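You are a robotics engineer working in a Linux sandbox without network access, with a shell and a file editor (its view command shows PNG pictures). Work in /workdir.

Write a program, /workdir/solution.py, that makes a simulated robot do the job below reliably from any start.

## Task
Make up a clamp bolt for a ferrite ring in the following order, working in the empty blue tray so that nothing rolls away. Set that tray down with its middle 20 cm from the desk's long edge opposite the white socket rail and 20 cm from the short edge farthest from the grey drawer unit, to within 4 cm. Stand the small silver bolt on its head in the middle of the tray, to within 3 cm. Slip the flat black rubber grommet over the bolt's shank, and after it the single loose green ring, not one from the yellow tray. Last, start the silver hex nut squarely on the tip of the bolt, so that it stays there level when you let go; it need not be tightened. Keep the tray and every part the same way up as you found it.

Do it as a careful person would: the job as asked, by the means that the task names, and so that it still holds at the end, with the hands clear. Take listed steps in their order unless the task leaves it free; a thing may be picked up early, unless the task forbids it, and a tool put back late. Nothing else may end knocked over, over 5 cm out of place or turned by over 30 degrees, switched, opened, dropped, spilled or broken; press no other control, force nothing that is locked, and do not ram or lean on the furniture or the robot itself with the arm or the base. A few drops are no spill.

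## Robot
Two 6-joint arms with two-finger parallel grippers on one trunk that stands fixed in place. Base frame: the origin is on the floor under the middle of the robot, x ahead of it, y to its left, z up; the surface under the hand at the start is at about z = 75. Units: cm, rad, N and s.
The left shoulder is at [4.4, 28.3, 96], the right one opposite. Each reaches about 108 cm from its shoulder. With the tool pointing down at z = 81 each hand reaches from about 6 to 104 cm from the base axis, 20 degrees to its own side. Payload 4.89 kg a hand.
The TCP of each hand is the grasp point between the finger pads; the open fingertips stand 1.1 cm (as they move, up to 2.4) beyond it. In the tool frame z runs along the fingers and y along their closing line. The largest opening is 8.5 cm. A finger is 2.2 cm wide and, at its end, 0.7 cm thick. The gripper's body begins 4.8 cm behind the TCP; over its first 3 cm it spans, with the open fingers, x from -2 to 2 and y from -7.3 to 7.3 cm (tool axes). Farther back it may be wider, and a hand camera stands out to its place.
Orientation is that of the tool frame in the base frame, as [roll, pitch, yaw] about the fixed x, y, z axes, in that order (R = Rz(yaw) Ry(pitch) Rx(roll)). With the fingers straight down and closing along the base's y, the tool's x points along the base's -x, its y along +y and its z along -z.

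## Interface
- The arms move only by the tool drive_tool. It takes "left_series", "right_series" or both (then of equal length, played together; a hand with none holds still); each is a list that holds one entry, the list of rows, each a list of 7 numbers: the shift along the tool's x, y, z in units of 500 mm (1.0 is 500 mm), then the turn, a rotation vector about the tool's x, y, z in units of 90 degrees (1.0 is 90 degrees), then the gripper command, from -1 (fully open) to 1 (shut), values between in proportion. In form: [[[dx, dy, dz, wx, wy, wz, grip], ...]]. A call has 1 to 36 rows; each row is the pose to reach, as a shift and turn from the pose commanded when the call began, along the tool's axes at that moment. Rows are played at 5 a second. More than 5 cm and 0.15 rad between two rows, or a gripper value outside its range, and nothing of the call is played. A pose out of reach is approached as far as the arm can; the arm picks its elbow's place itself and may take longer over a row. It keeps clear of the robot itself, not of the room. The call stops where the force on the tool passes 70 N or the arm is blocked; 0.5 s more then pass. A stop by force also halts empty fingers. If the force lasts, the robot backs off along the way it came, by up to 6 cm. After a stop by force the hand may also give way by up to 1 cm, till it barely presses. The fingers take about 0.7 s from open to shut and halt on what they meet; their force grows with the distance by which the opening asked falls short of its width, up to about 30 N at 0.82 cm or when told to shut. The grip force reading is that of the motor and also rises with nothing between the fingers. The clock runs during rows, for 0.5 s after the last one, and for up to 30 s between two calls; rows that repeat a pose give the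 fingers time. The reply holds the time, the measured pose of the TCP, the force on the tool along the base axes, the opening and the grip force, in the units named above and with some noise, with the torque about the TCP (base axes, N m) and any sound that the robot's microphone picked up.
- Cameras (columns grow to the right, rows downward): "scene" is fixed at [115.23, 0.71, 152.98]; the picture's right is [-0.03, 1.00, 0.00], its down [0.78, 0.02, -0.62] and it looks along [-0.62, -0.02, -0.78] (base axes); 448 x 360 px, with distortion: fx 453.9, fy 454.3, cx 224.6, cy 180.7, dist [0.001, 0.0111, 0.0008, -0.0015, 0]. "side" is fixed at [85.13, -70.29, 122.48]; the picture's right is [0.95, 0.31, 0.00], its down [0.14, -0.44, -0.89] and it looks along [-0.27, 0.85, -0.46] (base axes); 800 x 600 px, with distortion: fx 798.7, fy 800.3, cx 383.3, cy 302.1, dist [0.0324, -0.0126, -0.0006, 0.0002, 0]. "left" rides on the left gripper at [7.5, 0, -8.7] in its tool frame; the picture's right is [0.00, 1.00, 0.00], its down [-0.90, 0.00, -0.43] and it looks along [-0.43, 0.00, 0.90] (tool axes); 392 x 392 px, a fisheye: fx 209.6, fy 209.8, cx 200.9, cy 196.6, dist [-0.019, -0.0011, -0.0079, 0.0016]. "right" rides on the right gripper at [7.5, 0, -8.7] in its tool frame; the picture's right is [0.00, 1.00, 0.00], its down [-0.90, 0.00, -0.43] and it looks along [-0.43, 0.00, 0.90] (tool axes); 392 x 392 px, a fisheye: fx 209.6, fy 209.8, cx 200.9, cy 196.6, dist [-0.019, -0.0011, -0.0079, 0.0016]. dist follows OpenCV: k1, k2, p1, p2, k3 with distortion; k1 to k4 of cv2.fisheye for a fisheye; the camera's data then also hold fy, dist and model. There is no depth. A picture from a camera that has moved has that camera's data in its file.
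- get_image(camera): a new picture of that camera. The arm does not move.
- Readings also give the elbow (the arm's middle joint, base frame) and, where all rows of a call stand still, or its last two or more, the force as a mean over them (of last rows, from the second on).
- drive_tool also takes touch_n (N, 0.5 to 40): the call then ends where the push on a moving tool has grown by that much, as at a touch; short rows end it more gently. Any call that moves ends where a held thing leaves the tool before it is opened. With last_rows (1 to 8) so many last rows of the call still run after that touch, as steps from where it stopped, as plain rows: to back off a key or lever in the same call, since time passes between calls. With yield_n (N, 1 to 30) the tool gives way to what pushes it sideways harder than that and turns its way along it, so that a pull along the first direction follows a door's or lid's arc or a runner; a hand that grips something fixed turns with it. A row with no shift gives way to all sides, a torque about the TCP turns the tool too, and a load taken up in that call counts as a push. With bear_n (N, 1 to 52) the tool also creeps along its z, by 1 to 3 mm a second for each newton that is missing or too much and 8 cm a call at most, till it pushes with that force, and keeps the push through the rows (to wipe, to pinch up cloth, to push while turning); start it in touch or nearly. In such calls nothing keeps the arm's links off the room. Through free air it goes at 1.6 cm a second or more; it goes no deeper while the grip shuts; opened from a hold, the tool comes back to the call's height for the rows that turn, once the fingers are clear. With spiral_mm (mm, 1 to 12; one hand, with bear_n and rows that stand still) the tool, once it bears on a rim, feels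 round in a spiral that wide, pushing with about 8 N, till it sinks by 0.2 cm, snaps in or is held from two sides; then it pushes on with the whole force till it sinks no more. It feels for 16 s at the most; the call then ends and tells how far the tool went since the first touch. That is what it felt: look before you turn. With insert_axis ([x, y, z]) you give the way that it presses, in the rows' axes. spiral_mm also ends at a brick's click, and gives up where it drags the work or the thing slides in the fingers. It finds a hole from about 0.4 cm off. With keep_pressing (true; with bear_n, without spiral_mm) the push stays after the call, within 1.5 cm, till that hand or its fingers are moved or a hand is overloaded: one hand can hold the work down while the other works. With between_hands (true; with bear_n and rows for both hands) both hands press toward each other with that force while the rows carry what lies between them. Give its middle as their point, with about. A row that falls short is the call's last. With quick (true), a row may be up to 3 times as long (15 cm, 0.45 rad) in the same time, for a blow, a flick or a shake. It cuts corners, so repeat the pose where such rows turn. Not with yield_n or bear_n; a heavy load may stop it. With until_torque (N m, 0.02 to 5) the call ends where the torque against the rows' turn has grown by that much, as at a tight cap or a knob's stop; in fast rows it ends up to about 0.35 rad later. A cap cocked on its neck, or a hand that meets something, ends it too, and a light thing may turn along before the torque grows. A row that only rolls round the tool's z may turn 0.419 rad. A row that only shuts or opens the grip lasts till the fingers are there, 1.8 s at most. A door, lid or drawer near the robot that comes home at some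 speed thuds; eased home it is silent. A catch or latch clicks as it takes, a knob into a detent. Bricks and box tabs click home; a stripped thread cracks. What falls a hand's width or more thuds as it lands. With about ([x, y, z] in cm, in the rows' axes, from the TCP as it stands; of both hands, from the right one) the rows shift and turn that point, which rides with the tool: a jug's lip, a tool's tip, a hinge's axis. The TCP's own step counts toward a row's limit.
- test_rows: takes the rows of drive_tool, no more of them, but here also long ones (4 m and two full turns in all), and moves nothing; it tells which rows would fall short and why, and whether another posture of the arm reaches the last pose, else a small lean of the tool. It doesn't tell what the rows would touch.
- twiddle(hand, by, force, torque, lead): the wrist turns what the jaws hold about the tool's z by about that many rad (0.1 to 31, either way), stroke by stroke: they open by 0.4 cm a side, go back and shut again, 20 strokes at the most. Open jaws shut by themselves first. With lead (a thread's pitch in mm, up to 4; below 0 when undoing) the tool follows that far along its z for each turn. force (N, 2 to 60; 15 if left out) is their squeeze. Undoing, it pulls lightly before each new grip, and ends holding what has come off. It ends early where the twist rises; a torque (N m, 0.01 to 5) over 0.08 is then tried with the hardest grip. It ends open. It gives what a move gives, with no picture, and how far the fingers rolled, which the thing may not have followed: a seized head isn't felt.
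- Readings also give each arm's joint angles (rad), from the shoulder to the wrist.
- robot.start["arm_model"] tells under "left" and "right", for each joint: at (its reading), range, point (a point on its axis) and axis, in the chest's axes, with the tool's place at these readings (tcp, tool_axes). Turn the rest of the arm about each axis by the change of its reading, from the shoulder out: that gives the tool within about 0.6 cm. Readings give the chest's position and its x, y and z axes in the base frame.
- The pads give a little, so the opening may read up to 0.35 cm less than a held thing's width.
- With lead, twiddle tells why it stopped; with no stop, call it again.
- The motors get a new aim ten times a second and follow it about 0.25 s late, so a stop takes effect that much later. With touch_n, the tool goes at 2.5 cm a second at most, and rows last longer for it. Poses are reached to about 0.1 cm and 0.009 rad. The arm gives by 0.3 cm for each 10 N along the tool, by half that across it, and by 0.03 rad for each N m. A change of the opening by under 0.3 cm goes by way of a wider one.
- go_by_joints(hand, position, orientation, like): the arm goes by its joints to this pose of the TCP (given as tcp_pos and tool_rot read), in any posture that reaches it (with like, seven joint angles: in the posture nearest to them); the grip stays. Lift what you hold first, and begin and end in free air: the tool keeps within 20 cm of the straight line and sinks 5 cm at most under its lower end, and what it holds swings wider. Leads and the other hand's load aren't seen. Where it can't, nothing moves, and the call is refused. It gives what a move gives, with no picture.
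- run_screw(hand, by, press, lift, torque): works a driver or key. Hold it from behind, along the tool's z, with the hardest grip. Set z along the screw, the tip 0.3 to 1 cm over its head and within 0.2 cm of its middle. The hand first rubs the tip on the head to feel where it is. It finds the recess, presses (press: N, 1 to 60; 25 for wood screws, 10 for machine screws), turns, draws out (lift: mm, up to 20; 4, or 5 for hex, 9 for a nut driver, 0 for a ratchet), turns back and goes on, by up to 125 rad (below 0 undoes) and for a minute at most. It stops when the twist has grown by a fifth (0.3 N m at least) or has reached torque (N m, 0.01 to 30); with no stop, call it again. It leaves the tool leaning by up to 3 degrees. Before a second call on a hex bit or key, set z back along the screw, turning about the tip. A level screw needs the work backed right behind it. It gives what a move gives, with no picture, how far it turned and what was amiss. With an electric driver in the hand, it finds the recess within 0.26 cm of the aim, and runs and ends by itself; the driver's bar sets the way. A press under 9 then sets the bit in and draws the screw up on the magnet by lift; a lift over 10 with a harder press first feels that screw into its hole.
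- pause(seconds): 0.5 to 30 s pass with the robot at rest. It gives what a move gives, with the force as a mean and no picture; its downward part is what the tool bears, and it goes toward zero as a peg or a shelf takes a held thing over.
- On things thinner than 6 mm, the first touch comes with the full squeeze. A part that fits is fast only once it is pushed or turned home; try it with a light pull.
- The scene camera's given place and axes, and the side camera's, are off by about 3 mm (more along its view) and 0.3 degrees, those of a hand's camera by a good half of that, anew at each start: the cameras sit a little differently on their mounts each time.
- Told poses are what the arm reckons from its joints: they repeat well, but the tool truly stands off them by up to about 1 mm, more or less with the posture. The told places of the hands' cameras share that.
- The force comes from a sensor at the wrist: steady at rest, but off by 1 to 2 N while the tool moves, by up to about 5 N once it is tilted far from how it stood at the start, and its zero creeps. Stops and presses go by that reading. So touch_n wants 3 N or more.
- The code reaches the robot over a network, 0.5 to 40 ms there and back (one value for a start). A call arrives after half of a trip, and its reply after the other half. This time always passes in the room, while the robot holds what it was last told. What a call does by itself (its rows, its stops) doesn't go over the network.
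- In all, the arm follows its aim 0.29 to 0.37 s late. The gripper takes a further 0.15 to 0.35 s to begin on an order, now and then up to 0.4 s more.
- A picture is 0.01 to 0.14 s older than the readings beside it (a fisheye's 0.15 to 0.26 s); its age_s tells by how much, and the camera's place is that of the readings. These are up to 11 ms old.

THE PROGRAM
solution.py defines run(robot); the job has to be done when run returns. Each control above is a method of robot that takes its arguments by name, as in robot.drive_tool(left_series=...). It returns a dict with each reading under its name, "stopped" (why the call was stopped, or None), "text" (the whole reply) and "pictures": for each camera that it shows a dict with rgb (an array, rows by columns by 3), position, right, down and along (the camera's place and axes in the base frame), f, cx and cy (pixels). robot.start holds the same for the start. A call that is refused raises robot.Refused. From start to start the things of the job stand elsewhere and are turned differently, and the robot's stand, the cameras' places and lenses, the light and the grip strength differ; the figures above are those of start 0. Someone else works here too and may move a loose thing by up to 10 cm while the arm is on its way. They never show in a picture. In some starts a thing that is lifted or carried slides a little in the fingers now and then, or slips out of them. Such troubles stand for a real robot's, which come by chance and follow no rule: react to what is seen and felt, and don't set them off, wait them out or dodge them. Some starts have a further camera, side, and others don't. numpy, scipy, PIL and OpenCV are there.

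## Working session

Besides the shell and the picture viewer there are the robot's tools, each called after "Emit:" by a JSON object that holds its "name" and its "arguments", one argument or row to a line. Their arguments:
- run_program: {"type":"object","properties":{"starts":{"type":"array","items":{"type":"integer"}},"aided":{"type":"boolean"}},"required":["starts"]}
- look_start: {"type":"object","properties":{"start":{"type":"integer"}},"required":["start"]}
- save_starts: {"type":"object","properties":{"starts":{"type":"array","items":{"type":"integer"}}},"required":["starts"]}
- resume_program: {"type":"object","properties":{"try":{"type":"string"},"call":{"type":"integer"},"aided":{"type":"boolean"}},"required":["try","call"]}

Start 0 reads:
time: 0.0
left_tcp_pos: [61.43, 21.88, 104.9]
left_tool_rot: [3.141, 0.0, 3.141]
left_contact_force: [0.0, 0.0, 0.0]
left_torque: [0.0, 0.0, 0.0]
left_width: 8.52
left_gripper_force: 0.1
left_joint angles: [0.119, 0.216, 0.0, 1.571, 1.787, 1.571, 0.119]
left_elbow: [14.99, 40.2, 137.49]
right_tcp_pos: [60.3, -21.88, 98.26]
right_tool_rot: [3.141, 0.0, 3.142]
right_contact_force: [0.0, 0.0, 0.0]
right_torque: [0.0, 0.0, 0.0]
right_width: 8.52
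right_gripper_force: 0.1
right_joint angles: [0.12, 0.239, 0.0, 1.721, 1.958, 1.571, 0.12]
right_elbow: [15.9, -40.1, 137.3]
chest position: [-0.01, 0.01, 96.0]
chest axes: [[1.0, 0.0, 0.0], [0.0, 1.0, 0.0], [0.0, 0.0, 1.0]]
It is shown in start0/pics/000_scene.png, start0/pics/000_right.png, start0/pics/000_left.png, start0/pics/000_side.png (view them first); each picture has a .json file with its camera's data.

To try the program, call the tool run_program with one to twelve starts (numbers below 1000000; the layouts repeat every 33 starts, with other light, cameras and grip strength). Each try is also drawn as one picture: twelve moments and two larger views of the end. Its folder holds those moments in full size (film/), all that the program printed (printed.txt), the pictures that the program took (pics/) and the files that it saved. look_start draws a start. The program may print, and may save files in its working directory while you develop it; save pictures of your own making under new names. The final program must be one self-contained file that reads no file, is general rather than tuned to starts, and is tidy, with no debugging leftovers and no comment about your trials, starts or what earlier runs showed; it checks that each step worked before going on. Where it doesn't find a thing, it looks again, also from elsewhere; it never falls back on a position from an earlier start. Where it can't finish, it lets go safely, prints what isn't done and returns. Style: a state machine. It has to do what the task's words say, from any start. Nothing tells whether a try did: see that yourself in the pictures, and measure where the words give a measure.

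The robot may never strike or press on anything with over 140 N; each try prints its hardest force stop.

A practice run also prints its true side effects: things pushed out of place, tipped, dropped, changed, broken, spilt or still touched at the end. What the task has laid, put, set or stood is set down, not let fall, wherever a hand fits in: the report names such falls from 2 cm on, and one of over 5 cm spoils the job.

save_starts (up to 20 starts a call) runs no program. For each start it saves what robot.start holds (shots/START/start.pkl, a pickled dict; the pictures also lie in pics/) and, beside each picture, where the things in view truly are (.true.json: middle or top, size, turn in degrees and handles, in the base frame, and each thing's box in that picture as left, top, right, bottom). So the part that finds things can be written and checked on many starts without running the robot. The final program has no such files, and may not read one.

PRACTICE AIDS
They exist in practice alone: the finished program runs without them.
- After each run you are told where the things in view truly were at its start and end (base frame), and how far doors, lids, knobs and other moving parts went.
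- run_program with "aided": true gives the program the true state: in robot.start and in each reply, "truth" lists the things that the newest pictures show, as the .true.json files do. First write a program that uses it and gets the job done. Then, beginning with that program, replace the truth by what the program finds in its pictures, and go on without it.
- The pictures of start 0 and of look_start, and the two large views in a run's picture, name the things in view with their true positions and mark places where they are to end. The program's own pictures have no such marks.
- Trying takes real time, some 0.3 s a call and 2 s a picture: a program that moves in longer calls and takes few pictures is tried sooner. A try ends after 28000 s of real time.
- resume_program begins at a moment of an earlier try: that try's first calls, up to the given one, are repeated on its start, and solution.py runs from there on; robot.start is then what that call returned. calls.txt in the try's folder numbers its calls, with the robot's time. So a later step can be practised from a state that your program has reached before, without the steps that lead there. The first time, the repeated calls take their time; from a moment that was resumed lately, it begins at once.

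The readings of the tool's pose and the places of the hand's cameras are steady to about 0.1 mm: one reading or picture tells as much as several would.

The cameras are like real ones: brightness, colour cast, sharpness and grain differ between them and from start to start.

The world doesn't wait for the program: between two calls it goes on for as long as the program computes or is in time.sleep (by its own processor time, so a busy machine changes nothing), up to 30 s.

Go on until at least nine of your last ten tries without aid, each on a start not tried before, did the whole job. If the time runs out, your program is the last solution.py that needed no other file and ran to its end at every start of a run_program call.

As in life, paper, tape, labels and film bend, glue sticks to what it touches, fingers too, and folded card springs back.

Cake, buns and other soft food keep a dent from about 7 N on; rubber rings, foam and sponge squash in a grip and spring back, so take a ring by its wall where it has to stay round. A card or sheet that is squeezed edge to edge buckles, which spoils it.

```bash
cd /workdir; ls -laR . | head -50; cat start0/pics/*.json; nproc; free -g; python3 -V
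```

```text
.:
total 16
drwxr-xr-x  4 agent agent 4096 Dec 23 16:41 .
drwxr-xr-x 22 root  root  4096 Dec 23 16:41 ..
drwxr-xr-x  2 agent agent 4096 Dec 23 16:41 pics
drwxr-xr-x  3 agent agent 4096 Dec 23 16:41 start0

./pics:
total 8
drwxr-xr-x 2 agent agent 4096 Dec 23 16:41 .
drwxr-xr-x 4 agent agent 4096 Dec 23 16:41 ..

./start0:
total 12
drwxr-xr-x 3 agent agent 4096 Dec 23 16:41 .
drwxr-xr-x 4 agent agent 4096 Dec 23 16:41 ..
drwxr-xr-x 2 agent agent 4096 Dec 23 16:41 pics

./start0/pics:
total 1496
drwxr-xr-x 2 agent agent   4096 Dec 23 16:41 .
drwxr-xr-x 3 agent agent   4096 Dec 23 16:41 ..
-rw-r--r-- 1 agent agent    268 Jan  1  1970 000_left.json
-rw-r--r-- 1 agent agent 236271 Jan  1  1970 000_left.png
-rw-r--r-- 1 agent agent    267 Jan  1  1970 000_right.json
-rw-r--r-- 1 agent agent 218362 Jan  1  1970 000_right.png
-rw-r--r-- 1 agent agent    273 Jan  1  1970 000_scene.json
-rw-r--r-- 1 agent agent 267974 Jan  1  1970 000_scene.png
-rw-r--r-- 1 agent agent    275 Jan  1  1970 000_side.json
-rw-r--r-- 1 agent agent 774479 Jan  1  1970 000_side.png
{"position": [53.98, 21.87, 113.66], "right": [0.0021, 1.0, 0.0002], "down": [0.902, -0.002, 0.4319], "along": [0.4319, -0.0007, -0.902], "f": 209.6, "cx": 200.9, "cy": 196.6, "fy": 209.8, "dist": [-0.019, -0.0011, -0.0079, 0.0016], "model": "fisheye", "age_s": 0.226}{"position": [52.78, -21.94, 106.92], "right": [0.0012, 1.0, 0.0005], "down": [0.9023, -0.0013, 0.4311], "along": [0.4312, 0.0, -0.9023], "f": 209.6, "cx": 200.9, "cy": 196.6, "fy": 209.8, "dist": [-0.019, -0.0011, -0.0079, 0.0016], "model": "fisheye", "age_s": 0.23}{"position": [115.23, 0.71, 152.98], "right": [-0.0253, 0.9997, 0.0], "down": [0.7843, 0.0199, -0.6201], "along": [-0.6199, -0.0157, -0.7845], "f": 453.9, "cx": 224.6, "cy": 180.7, "fy":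 454.3, "dist": [0.001, 0.0111, 0.0008, -0.0015, 0], "model": "radial", "age_s": 0.047}{"position": [85.13, -70.29, 122.48], "right": [0.9518, 0.3067, 0.0], "down": [0.1403, -0.4355, -0.8892], "along": [-0.2727, 0.8463, -0.4575], "f": 798.7, "cx": 383.3, "cy": 302.1, "fy": 800.3, "dist": [0.0324, -0.0126, -0.0006, 0.0002, 0], "model": "radial", "age_s": 0.023}2
               total        used        free      shared  buff/cache   available
Mem:               3           0           3           0           0           3
Swap:              0           0           0
Python 3.13.15
```

View /workdir/start0/pics/000_scene.png

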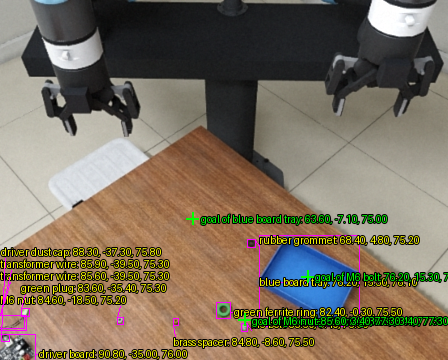

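View /workdir/start0/pics/000_right.png

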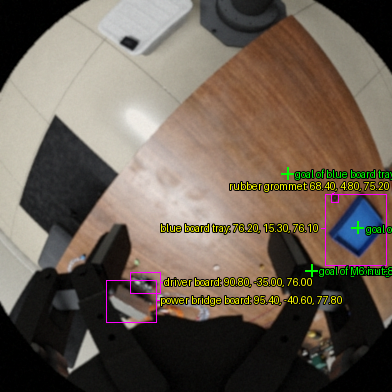

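View /workdir/start0/pics/000_left.png

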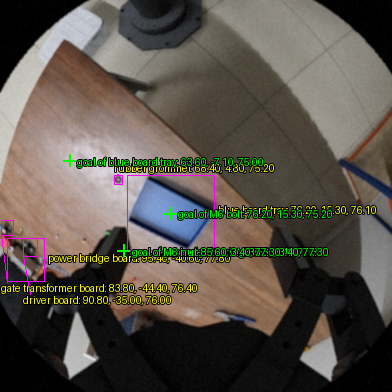

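View /workdir/start0/pics/000_side.png

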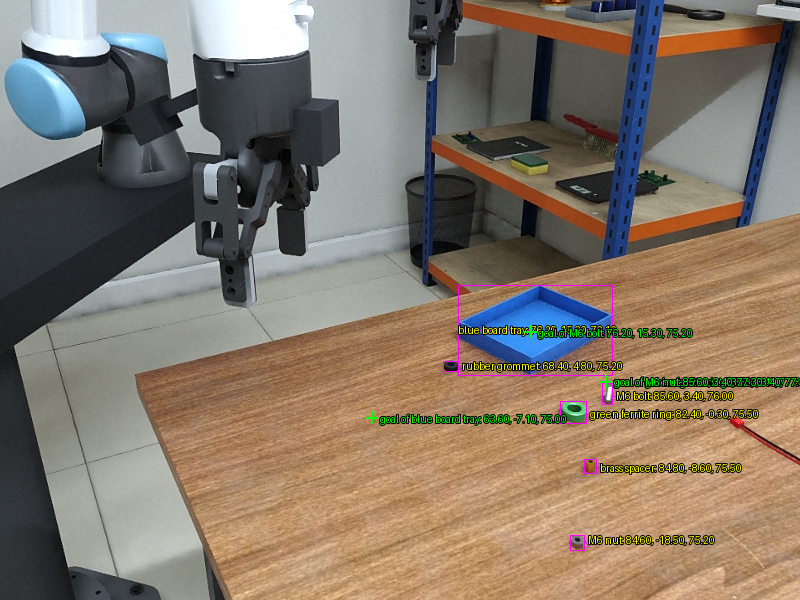

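Emit:
{"name": "save_starts", "arguments": {
  "starts": [0,1,2,3,4,5,6,7,8,9,10,11,12,13,14,15,16,17,18,19]
}}

```text
shots/0: start.pkl, pics/000_scene.true.json, pics/000_right.true.json, pics/000_left.true.json, pics/000_side.true.json
shots/1: start.pkl, pics/000_scene.true.json, pics/000_right.true.json, pics/000_left.true.json, pics/000_side.true.json
shots/2: start.pkl, pics/000_scene.true.json, pics/000_right.true.json, pics/000_left.true.json, pics/000_side.true.json
shots/3: start.pkl, pics/000_scene.true.json, pics/000_right.true.json, pics/000_left.true.json, pics/000_side.true.json
shots/4: start.pkl, pics/000_scene.true.json, pics/000_right.true.json, pics/000_left.true.json, pics/000_side.true.json
shots/5: start.pkl, pics/000_scene.true.json, pics/000_right.true.json, pics/000_left.true.json, pics/000_side.true.json
shots/6: start.pkl, pics/000_scene.true.json, pics/000_right.true.json, pics/000_left.true.json, pics/000_side.true.json
shots/7: start.pkl, pics/000_scene.true.json, pics/000_right.true.json, pics/000_left.true.json, pics/000_side.true.json
shots/8: start.pkl, pics/000_scene.true.json, pics/000_right.true.json, pics/000_left.true.json, pics/000_side.true.json
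shots/9: start.pkl, pics/000_scene.true.json, pics/000_right.true.json, pics/000_left.true.json, pics/000_side.true.json
shots/10: start.pkl, pics/000_scene.true.json, pics/000_right.true.json, pics/000_left.true.json, pics/000_side.true.json
shots/11: start.pkl, pics/000_scene.true.json, pics/000_right.true.json, pics/000_left.true.json, pics/000_side.true.json
shots/12: start.pkl, pics/000_scene.true.json, pics/000_right.true.json, pics/000_left.true.json, pics/000_side.true.json
shots/13: start.pkl, pics/000_scene.true.json, pics/000_right.true.json, pics/000_left.true.json, pics/000_side.true.json
shots/14: start.pkl, pics/000_scene.true.json, pics/000_right.true.json, pics/000_left.true.json, pics/000_side.true.json
shots/15: start.pkl, pics/000_scene.true.json, pics/000_right.true.json, pics/000_left.true.json, pics/000_side.true.json
shots/16: start.pkl, pics/000_scene.true.json, pics/000_right.true.json, pics/000_left.true.json, pics/000_side.true.json
shots/17: start.pkl, pics/000_scene.true.json, pics/000_right.true.json, pics/000_left.true.json, pics/000_side.true.json
shots/18: start.pkl, pics/000_scene.true.json, pics/000_right.true.json, pics/000_left.true.json, pics/000_side.true.json
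shots/19: start.pkl, pics/000_scene.true.json, pics/000_right.true.json, pics/000_left.true.json, pics/000_side.true.json
```

Emit:
{"name": "look_start", "arguments": {
  "start": 1
}}

```text
time: 0.0
left_tcp_pos: [52.88, 18.54, 95.79]
left_tool_rot: [3.141, 0.0, -3.142]
left_contact_force: [0.0, 0.0, 0.0]
left_torque: [0.0, 0.0, 0.0]
left_width: 8.53
left_gripper_force: 0.1
left_joint angles: [0.206, 0.14, 0.0, 1.911, 2.051, 1.571, 0.206]
left_elbow: [11.61, 40.1, 138.11]
right_tcp_pos: [60.16, -38.97, 96.94]
right_tool_rot: [3.141, 0.0, 3.141]
right_contact_force: [0.0, 0.0, 0.0]
right_torque: [0.0, 0.0, 0.0]
right_width: 8.53
right_gripper_force: 0.1
right_joint angles: [-0.194, 0.169, 0.0, 1.843, 2.011, 1.571, -0.194]
right_elbow: [13.1, -42.7, 137.92]
chest position: [0.0, -0.0, 96.0]
chest axes: [[1.0, 0.0, 0.0], [0.0, 1.0, 0.0], [0.0, 0.0, 1.0]]
pictures: runs/002_start1/pics/000_scene.png, runs/002_start1/pics/000_right.png, runs/002_start1/pics/000_left.png, runs/002_start1/pics/000_side.png
```

Emit:
{"name": "save_starts", "arguments": {
  "starts": [20,21,22,23,24,25,26,27,28,29,30,31,32]
}}

```text
shots/20: start.pkl, pics/000_scene.true.json, pics/000_right.true.json, pics/000_left.true.json, pics/000_side.true.json
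shots/21: start.pkl, pics/000_scene.true.json, pics/000_right.true.json, pics/000_left.true.json, pics/000_side.true.json
shots/22: start.pkl, pics/000_scene.true.json, pics/000_right.true.json, pics/000_left.true.json, pics/000_side.true.json
shots/23: start.pkl, pics/000_scene.true.json, pics/000_right.true.json, pics/000_left.true.json, pics/000_side.true.json
shots/24: start.pkl, pics/000_scene.true.json, pics/000_right.true.json, pics/000_left.true.json, pics/000_side.true.json
shots/25: start.pkl, pics/000_scene.true.json, pics/000_right.true.json, pics/000_left.true.json, pics/000_side.true.json
shots/26: start.pkl, pics/000_scene.true.json, pics/000_right.true.json, pics/000_left.true.json, pics/000_side.true.json
shots/27: start.pkl, pics/000_scene.true.json, pics/000_right.true.json, pics/000_left.true.json, pics/000_side.true.json
shots/28: start.pkl, pics/000_scene.true.json, pics/000_right.true.json, pics/000_left.true.json, pics/000_side.true.json
shots/29: start.pkl, pics/000_scene.true.json, pics/000_right.true.json, pics/000_left.true.json, pics/000_side.true.json
shots/30: start.pkl, pics/000_scene.true.json, pics/000_right.true.json, pics/000_left.true.json, pics/000_side.true.json
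shots/31: start.pkl, pics/000_scene.true.json, pics/000_right.true.json, pics/000_left.true.json, pics/000_side.true.json
shots/32: start.pkl, pics/000_scene.true.json, pics/000_right.true.json, pics/000_left.true.json, pics/000_side.true.json
```

```bash
cd /workdir; ls shots/0 shots/0/pics; for c in scene right left side; do echo $c; cat shots/0/pics/000_$c.true.json; echo; done; python3 -c "
import pickle
d=pickle.load(open('shots/0/start.pkl','rb'))
for k,v in d.items():
    if k=='pictures':
        for c,p in v.items(): print(c,{a:(b if a!='rgb' else b.shape) for a,b in p.items()})
    else: print(k,repr(v))
"
```

```text
shots/0:
pics
start.pkl

shots/0/pics:
000_left.json
000_left.png
000_left.true.json
000_right.json
000_right.png
000_right.true.json
000_scene.json
000_scene.png
000_scene.true.json
000_side.json
000_side.png
000_side.true.json
scene
{"time_s": 0.0, "things": [{"name": "blue board tray", "centre": [76.2, 15.3, 76.1], "size": [15.0, 11.0, 2.2], "yaw": -121.0, "tilt": 0, "foot_top_z": [75.0, 77.2], "box": [259, 235, 359, 326]}, {"name": "desk top", "top": [120.2, 21.2, 75.0], "size": [154.0, 76.0], "yaw": -135.0}, {"name": "M6 bolt", "centre": [85.6, 3.4, 76.0], "size": [1.1, 1.0, 2.0], "yaw": 61.0, "tilt": 0, "foot_top_z": [75.0, 77.0], "box": [241, 323, 247, 331]}, {"name": "blue board tray", "top": [76.2, 15.3, 75.2], "size": [14.0, 10.0], "yaw": -121.0}, {"name": "rubber grommet", "centre": [68.4, 4.8, 75.2], "size": [1.6, 1.6, 0.5], "yaw": -36.0, "tilt": 0, "foot_top_z": [75.0, 75.5], "box": [247, 239, 255, 247]}, {"name": "green ferrite ring", "centre": [82.4, -0.3, 75.5], "size": [2.3, 2.3, 1.0], "yaw": -39.0, "tilt": 0, "foot_top_z": [75.0, 76.0], "box": [216, 302, 230, 318]}, {"name": "M6 nut", "centre": [84.6, -18.5, 75.2], "size": [1.1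, 1.0, 0.5], "yaw": 61.0, "tilt": 0, "foot_top_z": [75.0, 75.5], "box": [117, 317, 123, 324]}, {"name": "green plug", "centre": [83.6, -35.4, 75.3], "size": [0.8, 0.6, 1.1], "yaw": -98.0, "tilt": 90, "foot_top_z": [75.0, 75.6], "box": [21, 308, 29, 316]}, {"name": "brass spacer", "centre": [84.8, -8.6, 75.5], "size": [0.9, 0.8, 1.0], "yaw": -135.0, "tilt": 0, "foot_top_z": [75.0, 76.0], "box": [173, 318, 178, 325]}, {"name": "transformer wire", "centre": [85.6, -39.5, 75.3], "corners": [[85.0, -43.5, 75.9], [84.8, -35.9, 75.2], [84.0, -35.6, 75.3], [84.6, -43.9, 75.9]], "top_z": 75.9, "box": [-3, 315, 24, 328]}, {"name": "transformer wire", "centre": [85.9, -39.5, 75.3], "corners": [[85.6, -43.3, 75.8], [85.3, -35.9, 75.1], [84.0, -35.3, 75.3], [84.7, -44.1, 75.9]], "top_z": 75.9, "box": [-3, 315, 26, 330]}, {"name": "driver dust cap", "centre": [88.3, -37.3, 75.8], "size": [0.9, 0.9, 1.1], "yaw": -43.0, "tilt": 90, "foot_top_z": [75.4, 76.3], "box": [1, 334, 9, 341]}, {"name": "gate transformer board", "centre": [83.8, -44.4, 76.4], "size": [4.2, 4.1, 2.8], "yaw": 40.0, "tilt": 0, "foot_top_z": [75.0, 77.8]}, {"name": "driver board", "centre": [90.8, -35.0, 76.0], "size": [4.9, 4.8, 2.1], "yaw": 47.0, "tilt": 0, "foot_top_z": [75.0, 77.1], "box": [-3, 334, 35, 363]}, {"name": "power bridge board", "centre": [95.4, -40.6, 77.8], "size": [14.0, 5.9, 5.6], "yaw": 45.0, "tilt": 0, "foot_top_z": [75.0, 80.6]}]}
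right
{"time_s": 0.0, "things": [{"name": "blue board tray", "centre": [76.2, 15.3, 76.1], "size": [15.0, 11.0, 2.2], "yaw": -121.0, "tilt": 0, "foot_top_z": [75.0, 77.2], "box": [325, 194, 386, 265]}, {"name": "desk top", "top": [120.2, 21.2, 75.0], "size": [154.0, 76.0], "yaw": -135.0}, {"name": "M6 bolt", "centre": [85.6, 3.4, 76.0], "size": [1.1, 1.0, 2.0], "yaw": 61.0, "tilt": 0, "foot_top_z": [75.0, 77.0]}, {"name": "blue board tray", "top": [76.2, 15.3, 75.2], "size": [14.0, 10.0], "yaw": -121.0}, {"name": "rubber grommet", "centre": [68.4, 4.8, 75.2], "size": [1.6, 1.6, 0.5], "yaw": -36.0, "tilt": 0, "foot_top_z": [75.0, 75.5], "box": [331, 194, 338, 202]}, {"name": "green ferrite ring", "centre": [82.4, -0.3, 75.5], "size": [2.3, 2.3, 1.0], "yaw": -39.0, "tilt": 0, "foot_top_z": [75.0, 76.0]}, {"name": "M6 nut", "centre": [84.6, -18.5, 75.2], "size": [1.1, 1.0, 0.5], "yaw": 61.0, "tilt": 0, "foot_top_z": [75.0, 75.5]}, {"name": "green plug", "centre": [83.6, -35.4, 75.3], "size": [0.8, 0.6, 1.1], "yaw": -98.0, "tilt": 90, "foot_top_z": [75.0, 75.6]}, {"name": "brass spacer", "centre": [84.8, -8.6, 75.5], "size": [0.9, 0.8, 1.0], "yaw": -135.0, "tilt": 0, "foot_top_z": [75.0, 76.0]}, {"name": "transformer wire", "centre": [85.6, -39.5, 75.3], "corners": [[85.0, -43.5, 75.9], [84.8, -35.9, 75.2], [84.0, -35.6, 75.3], [84.6, -43.9, 75.9]], "top_z": 75.9}, {"name": "transformer wire", "centre": [85.9, -39.5, 75.3], "corners": [[85.6, -43.3, 75.8], [85.3, -35.9, 75.1], [84.0, -35.3, 75.3], [84.7, -44.1, 75.9]], "top_z": 75.9}, {"name": "driver dust cap", "centre": [88.3, -37.3, 75.8], "size": [0.9, 0.9, 1.1], "yaw": -43.0, "tilt": 90, "foot_top_z": [75.4, 76.3]}, {"name": "gate transformer board", "centre": [83.8, -44.4, 76.4], "size": [4.2, 4.1, 2.8], "yaw": 40.0, "tilt":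 0, "foot_top_z": [75.0, 77.8]}, {"name": "driver board", "centre": [90.8, -35.0, 76.0], "size": [4.9, 4.8, 2.1], "yaw": 47.0, "tilt": 0, "foot_top_z": [75.0, 77.1], "box": [130, 272, 160, 293]}, {"name": "power bridge board", "centre": [95.4, -40.6, 77.8], "size": [14.0, 5.9, 5.6], "yaw": 45.0, "tilt": 0, "foot_top_z": [75.0, 80.6], "box": [106, 280, 156, 322]}]}
left
{"time_s": 0.0, "things": [{"name": "blue board tray", "centre": [76.2, 15.3, 76.1], "size": [15.0, 11.0, 2.2], "yaw": -121.0, "tilt": 0, "foot_top_z": [75.0, 77.2], "box": [127, 175, 214, 250]}, {"name": "desk top", "top": [120.2, 21.2, 75.0], "size": [154.0, 76.0], "yaw": -135.0}, {"name": "M6 bolt", "centre": [85.6, 3.4, 76.0], "size": [1.1, 1.0, 2.0], "yaw": 61.0, "tilt": 0, "foot_top_z": [75.0, 77.0]}, {"name": "blue board tray", "top": [76.2, 15.3, 75.2], "size": [14.0, 10.0], "yaw": -121.0}, {"name": "rubber grommet", "centre": [68.4, 4.8, 75.2], "size": [1.6, 1.6, 0.5], "yaw": -36.0, "tilt": 0, "foot_top_z": [75.0, 75.5], "box": [114, 175, 122, 184]}, {"name": "green ferrite ring", "centre": [82.4, -0.3, 75.5], "size": [2.3, 2.3, 1.0], "yaw": -39.0, "tilt": 0, "foot_top_z": [75.0, 76.0]}, {"name": "M6 nut", "centre": [84.6, -18.5, 75.2], "size": [1.1, 1.0, 0.5], "yaw": 61.0, "tilt": 0, "foot_top_z": [75.0, 75.5]}, {"name": "green plug", "centre": [83.6, -35.4, 75.3], "size": [0.8, 0.6, 1.1], "yaw": -98.0, "tilt": 90, "foot_top_z": [75.0, 75.6]}, {"name": "brass spacer", "centre": [84.8, -8.6, 75.5], "size": [0.9, 0.8, 1.0], "yaw": -135.0, "tilt": 0, "foot_top_z": [75.0, 76.0]}, {"name": "transformer wire", "centre": [85.6, -39.5, 75.3], "corners": [[85.0, -43.5, 75.9], [84.8, -35.9, 75.2], [84.0, -35.6, 75.3], [84.6, -43.9, 75.9]], "top_z": 75.9}, {"name": "transformer wire", "centre": [85.9, -39.5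, 75.3], "corners": [[85.6, -43.3, 75.8], [85.3, -35.9, 75.1], [84.0, -35.3, 75.3], [84.7, -44.1, 75.9]], "top_z": 75.9}, {"name": "driver dust cap", "centre": [88.3, -37.3, 75.8], "size": [0.9, 0.9, 1.1], "yaw": -43.0, "tilt": 90, "foot_top_z": [75.4, 76.3]}, {"name": "gate transformer board", "centre": [83.8, -44.4, 76.4], "size": [4.2, 4.1, 2.8], "yaw": 40.0, "tilt": 0, "foot_top_z": [75.0, 77.8], "box": [1, 220, 13, 235]}, {"name": "driver board", "centre": [90.8, -35.0, 76.0], "size": [4.9, 4.8, 2.1], "yaw": 47.0, "tilt": 0, "foot_top_z": [75.0, 77.1], "box": [23, 238, 37, 256]}, {"name": "power bridge board", "centre": [95.4, -40.6, 77.8], "size": [14.0, 5.9, 5.6], "yaw": 45.0, "tilt": 0, "foot_top_z": [75.0, 80.6], "box": [7, 238, 44, 281]}]}
side
{"time_s": 0.0, "things": [{"name": "blue board tray", "centre": [76.2, 15.3, 76.1], "size": [15.0, 11.0, 2.2], "yaw": -121.0, "tilt": 0, "foot_top_z": [75.0, 77.2], "box": [458, 285, 612, 375]}, {"name": "desk top", "top": [120.2, 21.2, 75.0], "size": [154.0, 76.0], "yaw": -135.0}, {"name": "M6 bolt", "centre": [85.6, 3.4, 76.0], "size": [1.1, 1.0, 2.0], "yaw": 61.0, "tilt": 0, "foot_top_z": [75.0, 77.0], "box": [602, 383, 612, 404]}, {"name": "blue board tray", "top": [76.2, 15.3, 75.2], "size": [14.0, 10.0], "yaw": -121.0}, {"name": "rubber grommet", "centre": [68.4, 4.8, 75.2], "size": [1.6, 1.6, 0.5], "yaw": -36.0, "tilt": 0, "foot_top_z": [75.0, 75.5], "box": [443, 361, 458, 371]}, {"name": "green ferrite ring", "centre": [82.4, -0.3, 75.5], "size": [2.3, 2.3, 1.0], "yaw": -39.0, "tilt": 0, "foot_top_z": [75.0, 76.0], "box": [560, 401, 586, 423]}, {"name": "M6 nut", "centre": [84.6, -18.5, 75.2], "size": [1.1, 1.0, 0.5], "yaw": 61.0, "tilt": 0, "foot_top_z": [75.0, 75.5], "box": [570, 535, 584, 550]}, {"name": "green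 plug", "centre": [83.6, -35.4, 75.3], "size": [0.8, 0.6, 1.1], "yaw": -98.0, "tilt": 90, "foot_top_z": [75.0, 75.6]}, {"name": "brass spacer", "centre": [84.8, -8.6, 75.5], "size": [0.9, 0.8, 1.0], "yaw": -135.0, "tilt": 0, "foot_top_z": [75.0, 76.0], "box": [584, 459, 596, 473]}, {"name": "transformer wire", "centre": [85.6, -39.5, 75.3], "corners": [[85.0, -43.5, 75.9], [84.8, -35.9, 75.2], [84.0, -35.6, 75.3], [84.6, -43.9, 75.9]], "top_z": 75.9}, {"name": "transformer wire", "centre": [85.9, -39.5, 75.3], "corners": [[85.6, -43.3, 75.8], [85.3, -35.9, 75.1], [84.0, -35.3, 75.3], [84.7, -44.1, 75.9]], "top_z": 75.9}, {"name": "driver dust cap", "centre": [88.3, -37.3, 75.8], "size": [0.9, 0.9, 1.1], "yaw": -43.0, "tilt": 90, "foot_top_z": [75.4, 76.3]}, {"name": "gate transformer board", "centre": [83.8, -44.4, 76.4], "size": [4.2, 4.1, 2.8], "yaw": 40.0, "tilt": 0, "foot_top_z": [75.0, 77.8]}, {"name": "driver board", "centre": [90.8, -35.0, 76.0], "size": [4.9, 4.8, 2.1], "yaw": 47.0, "tilt": 0, "foot_top_z": [75.0, 77.1]}, {"name": "power bridge board", "centre": [95.4, -40.6, 77.8], "size": [14.0, 5.9, 5.6], "yaw": 45.0, "tilt": 0, "foot_top_z": [75.0, 80.6]}]}
stopped None
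text 'time: 0.0\nleft_tcp_pos: [61.43, 21.88, 104.9]\nleft_tool_rot: [3.141, 0.0, 3.141]\nleft_contact_force: [0.0, 0.0, 0.0]\nleft_torque: [0.0, 0.0, 0.0]\nleft_width: 8.52\nleft_gripper_force: 0.1\nleft_joint angles: [0.119, 0.216, 0.0, 1.571, 1.787, 1.571, 0.119]\nleft_elbow: [14.99, 40.2, 137.49]\nright_tcp_pos: [60.3, -21.88, 98.26]\nright_tool_rot: [3.141, 0.0, 3.142]\nright_contact_force: [0.0, 0.0, 0.0]\nright_torque: [0.0, 0.0, 0.0]\nright_width: 8.52\nright_gripper_force: 0.1\nright_joint angles: [0.12, 0.239, 0.0, 1.721, 1.958, 1.571, 0.12]\nright_elbow: [15.9, -40.1, 137.3]\nchest position: [-0.01, 0.01, 96.0]\nchest axes: [[1.0, 0.0, 0.0], [0.0, 1.0, 0.0], [0.0, 0.0, 1.0]]'
time 0.0
left_tcp_pos [61.43, 21.88, 104.9]
left_tool_rot [3.141, 0.0, 3.141]
left_contact_force [0.0, 0.0, 0.0]
left_torque [0.0, 0.0, 0.0]
left_width 8.52
left_gripper_force 0.1
left_joint angles [0.119, 0.216, 0.0, 1.571, 1.787, 1.571, 0.119]
left_elbow [14.99, 40.2, 137.49]
right_tcp_pos [60.3, -21.88, 98.26]
right_tool_rot [3.141, 0.0, 3.142]
right_contact_force [0.0, 0.0, 0.0]
right_torque [0.0, 0.0, 0.0]
right_width 8.52
right_gripper_force 0.1
right_joint angles [0.12, 0.239, 0.0, 1.721, 1.958, 1.571, 0.12]
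right_elbow [15.9, -40.1, 137.3]
chest position [-0.01, 0.01, 96.0]
chest axes [[1.0, 0.0, 0.0], [0.0, 1.0, 0.0], [0.0, 0.0, 1.0]]
scene {'position': array([115.23,   0.71, 152.98]), 'right': array([-0.0253,  0.9997,  0.    ]), 'down': array([ 0.7843,  0.0199, -0.6201]), 'along': array([-0.6199, -0.0157, -0.7845]), 'f': 453.9, 'cx': 224.6, 'cy': 180.7, 'fy': 454.3, 'dist': array([ 0.001 ,  0.0111,  0.0008, -0.0015,  0.    ]), 'model': 'radial', 'age_s': 0.047, 'rgb': (360, 448, 3)}
right {'position': array([ 52.78, -21.94, 106.92]), 'right': array([1.2e-03, 1.0e+00, 5.0e-04]), 'down': array([ 0.9023, -0.0013,  0.4311]), 'along': array([ 0.4312,  0.    , -0.9023]), 'f': 209.6, 'cx': 200.9, 'cy': 196.6, 'fy': 209.8, 'dist': array([-0.019 , -0.0011, -0.0079,  0.0016]), 'model': 'fisheye', 'age_s': 0.23, 'rgb': (392, 392, 3)}
left {'position': array([ 53.98,  21.87, 113.66]), 'right': array([2.1e-03, 1.0e+00, 2.0e-04]), 'down': array([ 0.902 , -0.002 ,  0.4319]), 'along': array([ 4.319e-01, -7.000e-04, -9.020e-01]), 'f': 209.6, 'cx': 200.9, 'cy': 196.6, 'fy': 209.8, 'dist': array([-0.019 , -0.0011, -0.0079,  0.0016]), 'model': 'fisheye', 'age_s': 0.226, 'rgb': (392, 392, 3)}
side {'position': array([ 85.13, -70.29, 122.48]), 'right': array([0.9518, 0.3067, 0.    ]), 'down': array([ 0.1403, -0.4355, -0.8892]), 'along': array([-0.2727,  0.8463, -0.4575]), 'f': 798.7, 'cx': 383.3, 'cy': 302.1, 'fy': 800.3, 'dist': array([ 0.0324, -0.0126, -0.0006,  0.0002,  0.    ]), 'model': 'radial', 'age_s': 0.023, 'rgb': (600, 800, 3)}
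arm_model {'left': {'at': [0.11903, 0.21677, 0.0, 1.57045, 1.78792, 1.57097, 0.11833], 'range': [[-2.96706, 2.96706], [-1.65806, 1.95477], [0.0, 0.0], [0.03491, 2.86234], [-1.15192, 4.76475], [-2.96706, 2.96706], [-3.05433, 3.05433]], 'point': [[6.0, 42.0, 0.0], [4.36, 28.3, 0.0], [4.36, 28.3, 0.0], [14.99, 40.22, 41.51], [53.01, 35.68, 33.09], [51.5, 23.07, 33.09], [61.43, 21.88, 23.1]], 'axis': [[0.0, 0.0, -1.0], [0.1187, 0.9929, 0.0], [0.0, 0.0, 0.0], [0.1187, 0.9929, 0.0], [-0.1187, -0.9929, 0.0], [0.9929, -0.1187, 0.0007], [-0.0007, -0.0001, 1.0]], 'slides': [False, False, False, False, False, False, False], 'tcp': [61.45, 21.88, 8.89], 'tool_axes': [[-1.0, 0.0007, -0.0007], [0.0007, 1.0, 0.0001], [0.0007, 0.0001, -1.0]]}, 'right': {'at': [0.12078, 0.23841, 0.0, 1.7202, 1.95878, 1.57045, 0.12113], 'range': [[-2.96706, 2.96706], [-1.65806, 1.95477], [0.0, 0.0], [0.03491, 2.86234], [-1.15192, 4.76475], [-2.96706, 2.96706], [-3.05433, 3.05433]], 'point': [[6.0, -42.0, 0.0], [4.34, -28.3, 0.0], [4.34, -28.3, 0.0], [15.88, -40.1, 41.3], [51.9, -35.72, 26.48], [50.37, -23.12, 26.48], [60.3, -21.91, 16.48]], 'axis': [[0.0, 0.0, 1.0], [-0.1205, 0.9927, 0.0], [0.0, 0.0, 0.0], [-0.1205, 0.9927, 0.0], [0.1205, -0.9927, 0.0], [-0.9927, -0.1205, -0.0002], [0.0002, 0.0005, -1.0]], 'slides': [False, False, False, False, False, False, False], 'tcp': [60.3, -21.9, 2.27], 'tool_axes': [[-1.0, 0.0003, -0.0002], [0.0003, 1.0, 0.0005], [0.0002, 0.0005, -1.0]]}}
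```

```bash
cd /workdir; cat > lst.py <<'E'
import json,pickle,glob,sys,numpy as np
for s in range(33):
    d=pickle.load(open(f'shots/{s}/start.pkl','rb'))
    th={}
    for f in sorted(glob.glob(f'shots/{s}/pics/*.true.json')):
        for t in json.load(open(f))['things']:
            k=t['name']+('_top' if 'top' in t else '')
            th.setdefault(k,t)
    print('==',s,list(d['pictures']),'L',d['left_tcp_pos'],'R',d['right_tcp_pos'],'chest',d['chest position'], 'scene',d['pictures']['scene']['position'],d['pictures']['scene']['rgb'].shape, d['pictures']['scene']['f'], d['pictures']['left']['rgb'].shape,d['pictures']['left']['f'])
    for k in ['desk top_top','blue board tray','M6 bolt','rubber grommet','green ferrite ring','M6 nut','brass spacer']:
        t=th.get(k)
        if t: print('   ',k,t.get('centre',t.get('top')),t['size'],t['yaw'],t.get('tilt'))
        else: print('   ',k,'MISSING')
    print('    others',[k for k in th if k not in ['desk top_top','blue board tray','M6 bolt','rubber grommet','green ferrite ring','M6 nut','brass spacer','blue board tray_top']])
E
python3 lst.py | head -160
```

```text
== 0 ['scene', 'right', 'left', 'side'] L [61.43, 21.88, 104.9] R [60.3, -21.88, 98.26] chest [-0.01, 0.01, 96.0] scene [115.23   0.71 152.98] (360, 448, 3) 453.9 (392, 392, 3) 209.6
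    desk top_top [120.2, 21.2, 75.0] [154.0, 76.0] -135.0 None
    blue board tray [76.2, 15.3, 76.1] [15.0, 11.0, 2.2] -121.0 0
    M6 bolt [85.6, 3.4, 76.0] [1.1, 1.0, 2.0] 61.0 0
    rubber grommet [68.4, 4.8, 75.2] [1.6, 1.6, 0.5] -36.0 0
    green ferrite ring [82.4, -0.3, 75.5] [2.3, 2.3, 1.0] -39.0 0
    M6 nut [84.6, -18.5, 75.2] [1.1, 1.0, 0.5] 61.0 0
    brass spacer [84.8, -8.6, 75.5] [0.9, 0.8, 1.0] -135.0 0
    others ['green plug', 'transformer wire', 'driver dust cap', 'gate transformer board', 'driver board', 'power bridge board']
== 1 ['scene', 'right', 'left', 'side'] L [52.88, 18.54, 95.79] R [60.16, -38.97, 96.94] chest [0.0, -0.0, 96.0] scene [ 92.36 -64.49 131.75] (360, 448, 3) 478.9 (392, 392, 3) 209.6
    desk top_top MISSING
    blue board tray [64.5, 6.8, 76.1] [15.0, 11.0, 2.2] -112.0 0
    M6 bolt [75.9, -14.3, 76.0] [1.1, 1.0, 2.0] -100.0 0
    rubber grommet [82.6, 0.1, 75.2] [1.6, 1.6, 0.5] -77.0 0
    green ferrite ring [84.7, -12.6, 75.5] [2.3, 2.3, 1.0] 86.0 0
    M6 nut [52.2, -19.4, 75.2] [1.1, 1.0, 0.5] 152.0 0
    brass spacer MISSING
    others ['gate transformer board', 'transformer wire', 'driver board', 'red pulse box', 'overcurrent sense lead', 'feedback sense lead', 'power bridge board']
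== 2 ['scene', 'right', 'left', 'side'] L [42.94, 54.86, 103.34] R [53.64, -37.54, 103.33] chest [0.01, 0.01, 96.01] scene [138.46 -45.26 119.36] (360, 448, 3) 394.3 (392, 392, 3) 209.6
    desk top_top [123.7, 17.7, 75.0] [154.0, 76.0] -135.0 None
    blue board tray [86.8, 20.9, 76.1] [15.0, 11.0, 2.2] 128.0 0
    M6 bolt [61.1, -18.9, 76.0] [1.1, 1.0, 2.0] 39.0 0
    rubber grommet [86.0, -9.9, 75.2] [1.6, 1.6, 0.5] 64.0 0
    green ferrite ring [62.7, -31.6, 75.5] [2.3, 2.3, 1.0] 21.0 0
    M6 nut [85.7, -32.8, 75.2] [1.1, 1.0, 0.5] -95.0 0
    brass spacer MISSING
    others ['green plug', 'gate transformer board']
== 3 ['scene', 'right', 'left', 'side'] L [66.64, 32.31, 104.22] R [57.71, -22.97, 102.09] chest [-0.01, 0.02, 96.0] scene [132.79  -7.33 144.77] (360, 448, 3) 478.1 (392, 392, 3) 209.6
    desk top_top [113.1, 21.2, 75.0] [154.0, 76.0] -135.0 None
    blue board tray [73.8, 25.6, 76.1] [15.0, 11.0, 2.2] -147.0 0
    M6 bolt [80.5, 17.7, 76.0] [1.1, 1.0, 2.0] 76.0 0
    rubber grommet [76.7, -6.4, 75.2] [1.6, 1.6, 0.5] 35.0 0
    green ferrite ring [83.0, -26.7, 75.5] [2.3, 2.3, 1.0] 134.0 0
    M6 nut [72.4, -5.7, 75.2] [1.1, 1.0, 0.5] 28.0 0
    brass spacer MISSING
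    others ['green plug', 'transformer wire', 'driver board', 'gate transformer board', '4A gate lead plug', '3A gate lead plug', 'power bridge board', '2A gate lead plug']
== 4 ['scene', 'right', 'left', 'side'] L [69.58, 36.36, 96.39] R [57.31, -29.18, 104.32] chest [-0.0, 0.02, 95.99] scene [131.62 -69.89 104.99] (360, 448, 3) 352.4 (392, 392, 3) 209.6
    desk top_top [127.3, 21.2, 75.0] [154.0, 76.0] -135.0 None
    blue board tray [109.4, 24.3, 76.1] [15.0, 11.0, 2.2] -54.0 0
    M6 bolt [94.6, -9.9, 76.0] [1.1, 1.0, 2.0] -153.0 0
    rubber grommet [98.8, 12.0, 75.2] [1.6, 1.6, 0.5] -61.0 0
    green ferrite ring [85.3, 6.5, 75.5] [2.3, 2.3, 1.0] -19.0 0
    M6 nut [85.3, -35.9, 75.2] [1.1, 1.0, 0.5] 15.0 0
    brass spacer MISSING
    others ['green plug']
== 5 ['scene', 'right', 'left', 'side'] L [54.45, 13.37, 105.05] R [68.45, -41.65, 96.39] chest [0.0, -0.01, 95.99] scene [ 36.33 -80.46 103.33] (360, 448, 3) 472.8 (392, 392, 3) 209.6
    desk top_top [120.2, 21.2, 75.0] [154.0, 76.0] -135.0 None
    blue board tray [60.2, 8.6, 76.1] [15.0, 11.0, 2.2] 125.0 0
    M6 bolt [76.6, -20.9, 76.0] [1.1, 1.0, 2.0] -93.0 0
    rubber grommet [92.8, 24.9, 75.2] [1.6, 1.6, 0.5] 77.0 0
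    green ferrite ring [89.0, -0.9, 75.5] [2.3, 2.3, 1.0] 124.0 0
    M6 nut [69.7, -33.4, 75.2] [1.1, 1.0, 0.5] -73.0 0
    brass spacer MISSING
    others ['gate transformer board', 'blue plug', 'green plug', 'yellow plug', 'transformer wire', 'pulse rate knob', 'driver dust cap', 'pulse width knob']
== 6 ['scene', 'right', 'left', 'side'] L [69.01, 31.37, 100.85] R [57.2, -31.43, 100.03] chest [0.01, -0.01, 96.0] scene [138.38  -2.35 149.82] (360, 448, 3) 433.7 (392, 392, 3) 209.6
    desk top_top [123.7, 24.8, 75.0] [154.0, 76.0] -135.0 None
    blue board tray [82.7, 27.3, 76.1] [15.0, 11.0, 2.2] -107.0 0
    M6 bolt [89.4, -15.5, 76.0] [1.1, 1.0, 2.0] 82.0 0
    rubber grommet [92.7, 11.1, 75.2] [1.6, 1.6, 0.5] -79.0 0
    green ferrite ring [88.7, -24.2, 75.5] [2.3, 2.3, 1.0] -84.0 0
    M6 nut [95.4, -17.4, 75.2] [1.1, 1.0, 0.5] 47.0 0
    brass spacer MISSING
    others ['green plug', 'gate transformer board', 'blue plug', 'transformer wire', 'driver dust cap', 'pulse rate knob', 'driver board', 'pulse width knob']
== 7 ['scene', 'right', 'left', 'side'] L [58.51, 23.3, 99.15] R [61.4, -24.38, 96.9] chest [-0.02, 0.01, 95.98] scene [ 88.27 -67.7  133.4 ] (360, 448, 3) 423.7 (392, 392, 3) 209.6
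    desk top_top MISSING
    blue board tray [70.5, 14.9, 76.1] [15.0, 11.0, 2.2] -160.0 0
    M6 bolt [94.7, 5.9, 76.0] [1.1, 1.0, 2.0] 149.0 0
    rubber grommet [97.0, -10.5, 75.2] [1.6, 1.6, 0.5] 1.0 0
    green ferrite ring [75.9, 1.1, 75.5] [2.3, 2.3, 1.0] 23.0 0
    M6 nut [71.0, -20.4, 75.2] [1.1, 1.0, 0.5] 38.0 0
    brass spacer [82.1, -11.2, 75.5] [0.9, 0.8, 1.0] -135.0 0
    others ['green plug', 'transformer wire', 'driver dust cap', 'gate transformer board', 'driver board', 'blue plug', '4A gate lead plug', 'pulse rate knob']
== 8 ['scene', 'right', 'left', 'side'] L [68.65, 20.37, 101.1] R [56.1, -25.18, 98.79] chest [0.0, -0.0, 96.02] scene [ 96.34  60.08 141.13] (360, 448, 3) 459.6 (392, 392, 3) 209.6
    desk top_top [116.7, 17.7, 75.0] [154.0, 76.0] -135.0 None
    blue board tray [71.4, 14.3, 76.1] [15.0, 11.0, 2.2] -158.0 0
    M6 bolt [98.4, 14.2, 76.0] [1.1, 1.0, 2.0] -89.0 0
    rubber grommet [94.0, 4.7, 75.2] [1.6, 1.6, 0.5] -32.0 0
    green ferrite ring [66.8, -21.6, 75.5] [2.3, 2.3, 1.0] 4.0 0
    M6 nut [88.4, -8.2, 75.2] [1.1, 1.0, 0.5] -145.0 0
    brass spacer [89.5, -3.8, 75.5] [0.9, 0.8, 1.0] -135.0 0
    others ['green plug', 'transformer wire', 'driver dust cap', 'gate transformer board', 'driver board', 'supply lead plug', 'blue plug']
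== 9 ['scene', 'right', 'left', 'side'] L [55.21, 9.53, 97.41] R [59.42, -40.41, 95.44] chest [0.01, 0.0, 96.0] scene [109.57  20.49 146.64] (360, 448, 3) 422.0 (392, 392, 3) 209.6
    desk top_top [113.1, 21.2, 75.0] [154.0, 76.0] -135.0 None
    blue board tray [65.1, 2.9, 76.1] [15.0, 11.0, 2.2] -176.0 0
    M6 bolt [72.9, -17.2, 76.0] [1.1, 1.0, 2.0] -139.0 0
    rubber grommet [92.8, -12.2, 75.2] [1.6, 1.6, 0.5] -36.0 0
    green ferrite ring [92.2, -18.1, 75.5] [2.3, 2.3, 1.0] -119.0 0
    M6 nut [61.4, -24.0, 75.2] [1.1, 1.0, 0.5] 86.0 0
    brass spacer MISSING
    others ['gate transformer board', 'green plug', 'transformer wire', 'red pulse box', 'driver board', 'overcurrent sense lead', 'feedback sense lead', 'power bridge board']
== 10 ['scene', 'right', 'left', 'side'] L [56.67, 23.28, 105.35] R [63.35, -36.08, 99.42] chest [-0.01, 0.01, 95.99] scene [137.11 -11.81 144.33] (360, 448, 3) 410.7 (392, 392, 3) 209.6
    desk top_top MISSING
    blue board tray [84.3, 20.8, 76.1] [15.0, 11.0, 2.2] 86.0 0
    M6 bolt [94.7, 3.1, 76.0] [1.1, 1.0, 2.0] -45.0 0
    rubber grommet [94.9, -10.2, 75.2] [1.6, 1.6, 0.5] 180.0 0
    green ferrite ring [73.7, 8.6, 75.5] [2.3, 2.3, 1.0] -11.0 0
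    M6 nut [58.8, -27.5, 75.2] [1.1, 1.0, 0.5] -37.0 0
    brass spacer MISSING
    others ['green plug', 'gate transformer board', 'transformer wire', 'blue plug', 'driver dust cap', 'pulse rate knob', 'driver board', 'pulse width knob', 'red pulse box']
== 11 ['scene', 'right', 'left', 'side'] L [53.0, 29.26, 97.34] R [69.74, -23.24, 96.0] chest [-0.01, -0.01, 96.0] scene [ 91.06  58.22 138.74] (360, 448, 3) 412.8 (392, 392, 3) 209.6
    desk top_top MISSING
    blue board tray [79.8, 15.8, 76.1] [15.0, 11.0, 2.2] -156.0 0
    M6 bolt [89.8, 2.8, 76.0] [1.1, 1.0, 2.0] -89.0 0
    rubber grommet [87.8, -8.6, 75.2] [1.6, 1.6, 0.5] -108.0 0
    green ferrite ring [72.9, 3.9, 75.5] [2.3, 2.3, 1.0] -148.0 0
    M6 nut [77.8, -1.7, 75.2] [1.1, 1.0, 0.5] -63.0 0
    brass spacer [88.2, -0.6, 75.5] [0.9, 0.8, 1.0] -135.0 0
    others ['transformer wire', 'driver board', 'gate transformer board', 'power bridge board', 'number 4 gate lead', 'driver power lead', 'number 2 gate lead', 'audio jack plug']
== 12 ['scene', 'right', 'left', 'side'] L [56.26, 23.7, 99.5] R [57.39, -24.85, 100.07] chest [0.01, 0.0, 96.0] scene [112.85  -8.99 156.1 ] (360, 448, 3) 385.8 (392, 392, 3) 209.6
    desk top_top [113.1, 21.2, 75.0] [154.0, 76.0] -135.0 None
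    blue board tray [70.9, 21.4, 76.1] [15.0, 11.0, 2.2] 161.0 0
    M6 bolt [81.0, 9.1, 76.0] [1.1, 1.0, 2.0] -59.0 0
    rubber grommet [89.7, -11.5, 75.2] [1.6, 1.6, 0.5] -88.0 0
    green ferrite ring [75.3, 8.1, 75.5] [2.3, 2.3, 1.0] 139.0 0
    M6 nut [75.6, -20.4, 75.2] [1.1, 1.0, 0.5] 137.0 0
    brass spacer [81.3, -4.9, 75.5] [0.9, 0.8, 1.0] -135.0 0
    others ['green plug', 'transformer wire', 'gate transformer board', 'driver board', 'blue plug', '4A gate lead plug', 'power bridge board']
== 13 ['scene', 'right', 'left', 'side'] L [68.27, 35.88, 100.76] R [52.81, -18.81, 101.82] chest [-0.02, -0.0, 96.0] scene [135.19   2.19 141.99] (360, 448, 3) 417.8 (392, 392, 3) 209.6
    desk top_top [120.2, 21.2, 75.0] [154.0, 76.0] -135.0 None
    blue board tray [71.1, 13.4, 76.1] [15.0, 11.0, 2.2] -9.0 0
    M6 bolt [84.4, -0.8, 76.0] [1.1, 1.0, 2.0] 49.0 0
    rubber grommet [99.6, 21.9, 75.2] [1.6, 1.6, 0.5] 176.0 0
    green ferrite ring [83.4, 7.3, 75.5] [2.3, 2.3, 1.0] -100.0 0
    M6 nut [84.1, -12.2, 75.2] [1.1, 1.0, 0.5] -92.0 0
    brass spacer MISSING
    others ['green plug']
== 14 ['scene', 'right', 'left', 'side'] L [63.18, 20.43, 104.36] R [62.19, -38.59, 98.39] chest [-0.02, 0.0, 96.01] scene [119.6  -61.26 133.37] (360, 448, 3) 386.5 (392, 392, 3) 209.6
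    desk top_top [123.7, 17.7, 75.0] [154.0, 76.0] -135.0 None
    blue board tray [99.8, 11.3, 76.1] [15.0, 11.0, 2.2] -125.0 0
    M6 bolt [92.8, -19.0, 76.0] [1.1, 1.0, 2.0] 101.0 0
    rubber grommet [83.4, -2.3, 75.2] [1.6, 1.6, 0.5] -103.0 0
    green ferrite ring [88.4, -25.3, 75.5] [2.3, 2.3, 1.0] -102.0 0
    M6 nut [79.0, -19.2, 75.2] [1.1, 1.0, 0.5] -63.0 0
    brass spacer MISSING
    others ['green plug', 'gate transformer board', 'transformer wire', 'blue plug', 'driver dust cap', 'pulse rate knob', 'driver board', 'pulse width knob']
== 15 ['scene', 'right', 'left', 'side'] L [40.79, 57.55, 96.96] R [51.69, -35.58, 97.99] chest [0.02, 0.01, 96.0] scene [124.9  -51.4  127.38] (360, 448, 3) 448.5 (392, 392, 3) 209.6
    desk top_top [123.7, 17.7, 75.0] [154.0, 76.0] -135.0 None
    blue board tray [76.9, 15.8, 76.1] [15.0, 11.0, 2.2] 44.0 0
    M6 bolt [69.9, 0.0, 76.0] [1.1, 1.0, 2.0] -66.0 0
    rubber grommet [87.8, -2.8, 75.2] [1.6, 1.6, 0.5] -127.0 0
    green ferrite ring [65.2, -27.1, 75.5] [2.3, 2.3, 1.0] -95.0 0
    M6 nut [82.2, -28.8, 75.2] [1.1, 1.0, 0.5] -1.0 0
    brass spacer MISSING
    others ['green plug', 'gate transformer board', 'transformer wire', 'blue plug']
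== 16 ['scene', 'right', 'left', 'side'] L [55.74, 23.02, 102.95] R [63.67, -32.0, 101.75] chest [0.01, -0.0, 95.99] scene [ 91.38 -65.66 132.33] (360, 448, 3) 422.0 (392, 392, 3) 209.6
    desk top_top [123.7, 24.8, 75.0] [154.0, 76.0] -135.0 None
    blue board tray [73.0, 17.1, 76.1] [15.0, 11.0, 2.2] -101.0 0
    M6 bolt [89.4, 27.0, 76.0] [1.1, 1.0, 2.0] -75.0 0
    rubber grommet [91.9, 3.5, 75.2] [1.6, 1.6, 0.5] -175.0 0
    green ferrite ring [90.9, -13.3, 75.5] [2.3, 2.3, 1.0] 172.0 0
    M6 nut [80.5, -22.8, 75.2] [1.1, 1.0, 0.5] -27.0 0
    brass spacer MISSING
    others ['green plug', 'gate transformer board', 'transformer wire', 'blue plug', 'driver dust cap', 'pulse rate knob', 'driver board', 'pulse width knob']
== 17 ['scene', 'right', 'left', 'side'] L [55.02, 25.33, 96.7] R [52.47, -19.76, 97.48] chest [0.0, 0.01, 96.01] scene [101.26  92.58 111.8 ] (360, 448, 3) 467.1 (392, 392, 3) 209.6
    desk top_top [127.3, 21.2, 75.0] [154.0, 76.0] -135.0 None
    blue board tray [105.9, 30.3, 76.1] [15.0, 11.0, 2.2] 41.0 0
    M6 bolt [105.6, -9.3, 76.0] [1.1, 1.0, 2.0] -50.0 0
    rubber grommet [84.3, 14.8, 75.2] [1.6, 1.6, 0.5] -17.0 0
    green ferrite ring [89.6, 1.2, 75.5] [2.3, 2.3, 1.0] -73.0 0
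    M6 nut [75.4, -35.1, 75.2] [1.1, 1.0, 0.5] -16.0 0
```

```bash
cd /workdir; cat > mont.py <<'E'
import sys,numpy as np,pickle
from PIL import Image,ImageDraw
def mont(ims,cols,out,sz=None,labels=None):
    if sz: ims=[i.resize(sz) for i in ims]
    w=max(i.width for i in ims);h=max(i.height for i in ims)
    rows=(len(ims)+cols-1)//cols
    M=Image.new('RGB',(w*cols,h*rows))
    for k,i in enumerate(ims):
        i=i.copy()
        if labels: ImageDraw.Draw(i).text((3,3),str(labels[k]),fill=(255,0,0))
        M.paste(i,((k%cols)*w,(k//cols)*h))
    M.save(out)
if __name__=='__main__':
    for a,b in ((0,12),(12,24),(24,33)):
        ims=[Image.fromarray(pickle.load(open(f'shots/{s}/start.pkl','rb'))['pictures']['scene']['rgb']) for s in range(a,b)]
        mont(ims,4,f'/tmp/scene{a}.png',labels=list(range(a,b)))
E
python3 mont.py
```

```text
(no output)
```

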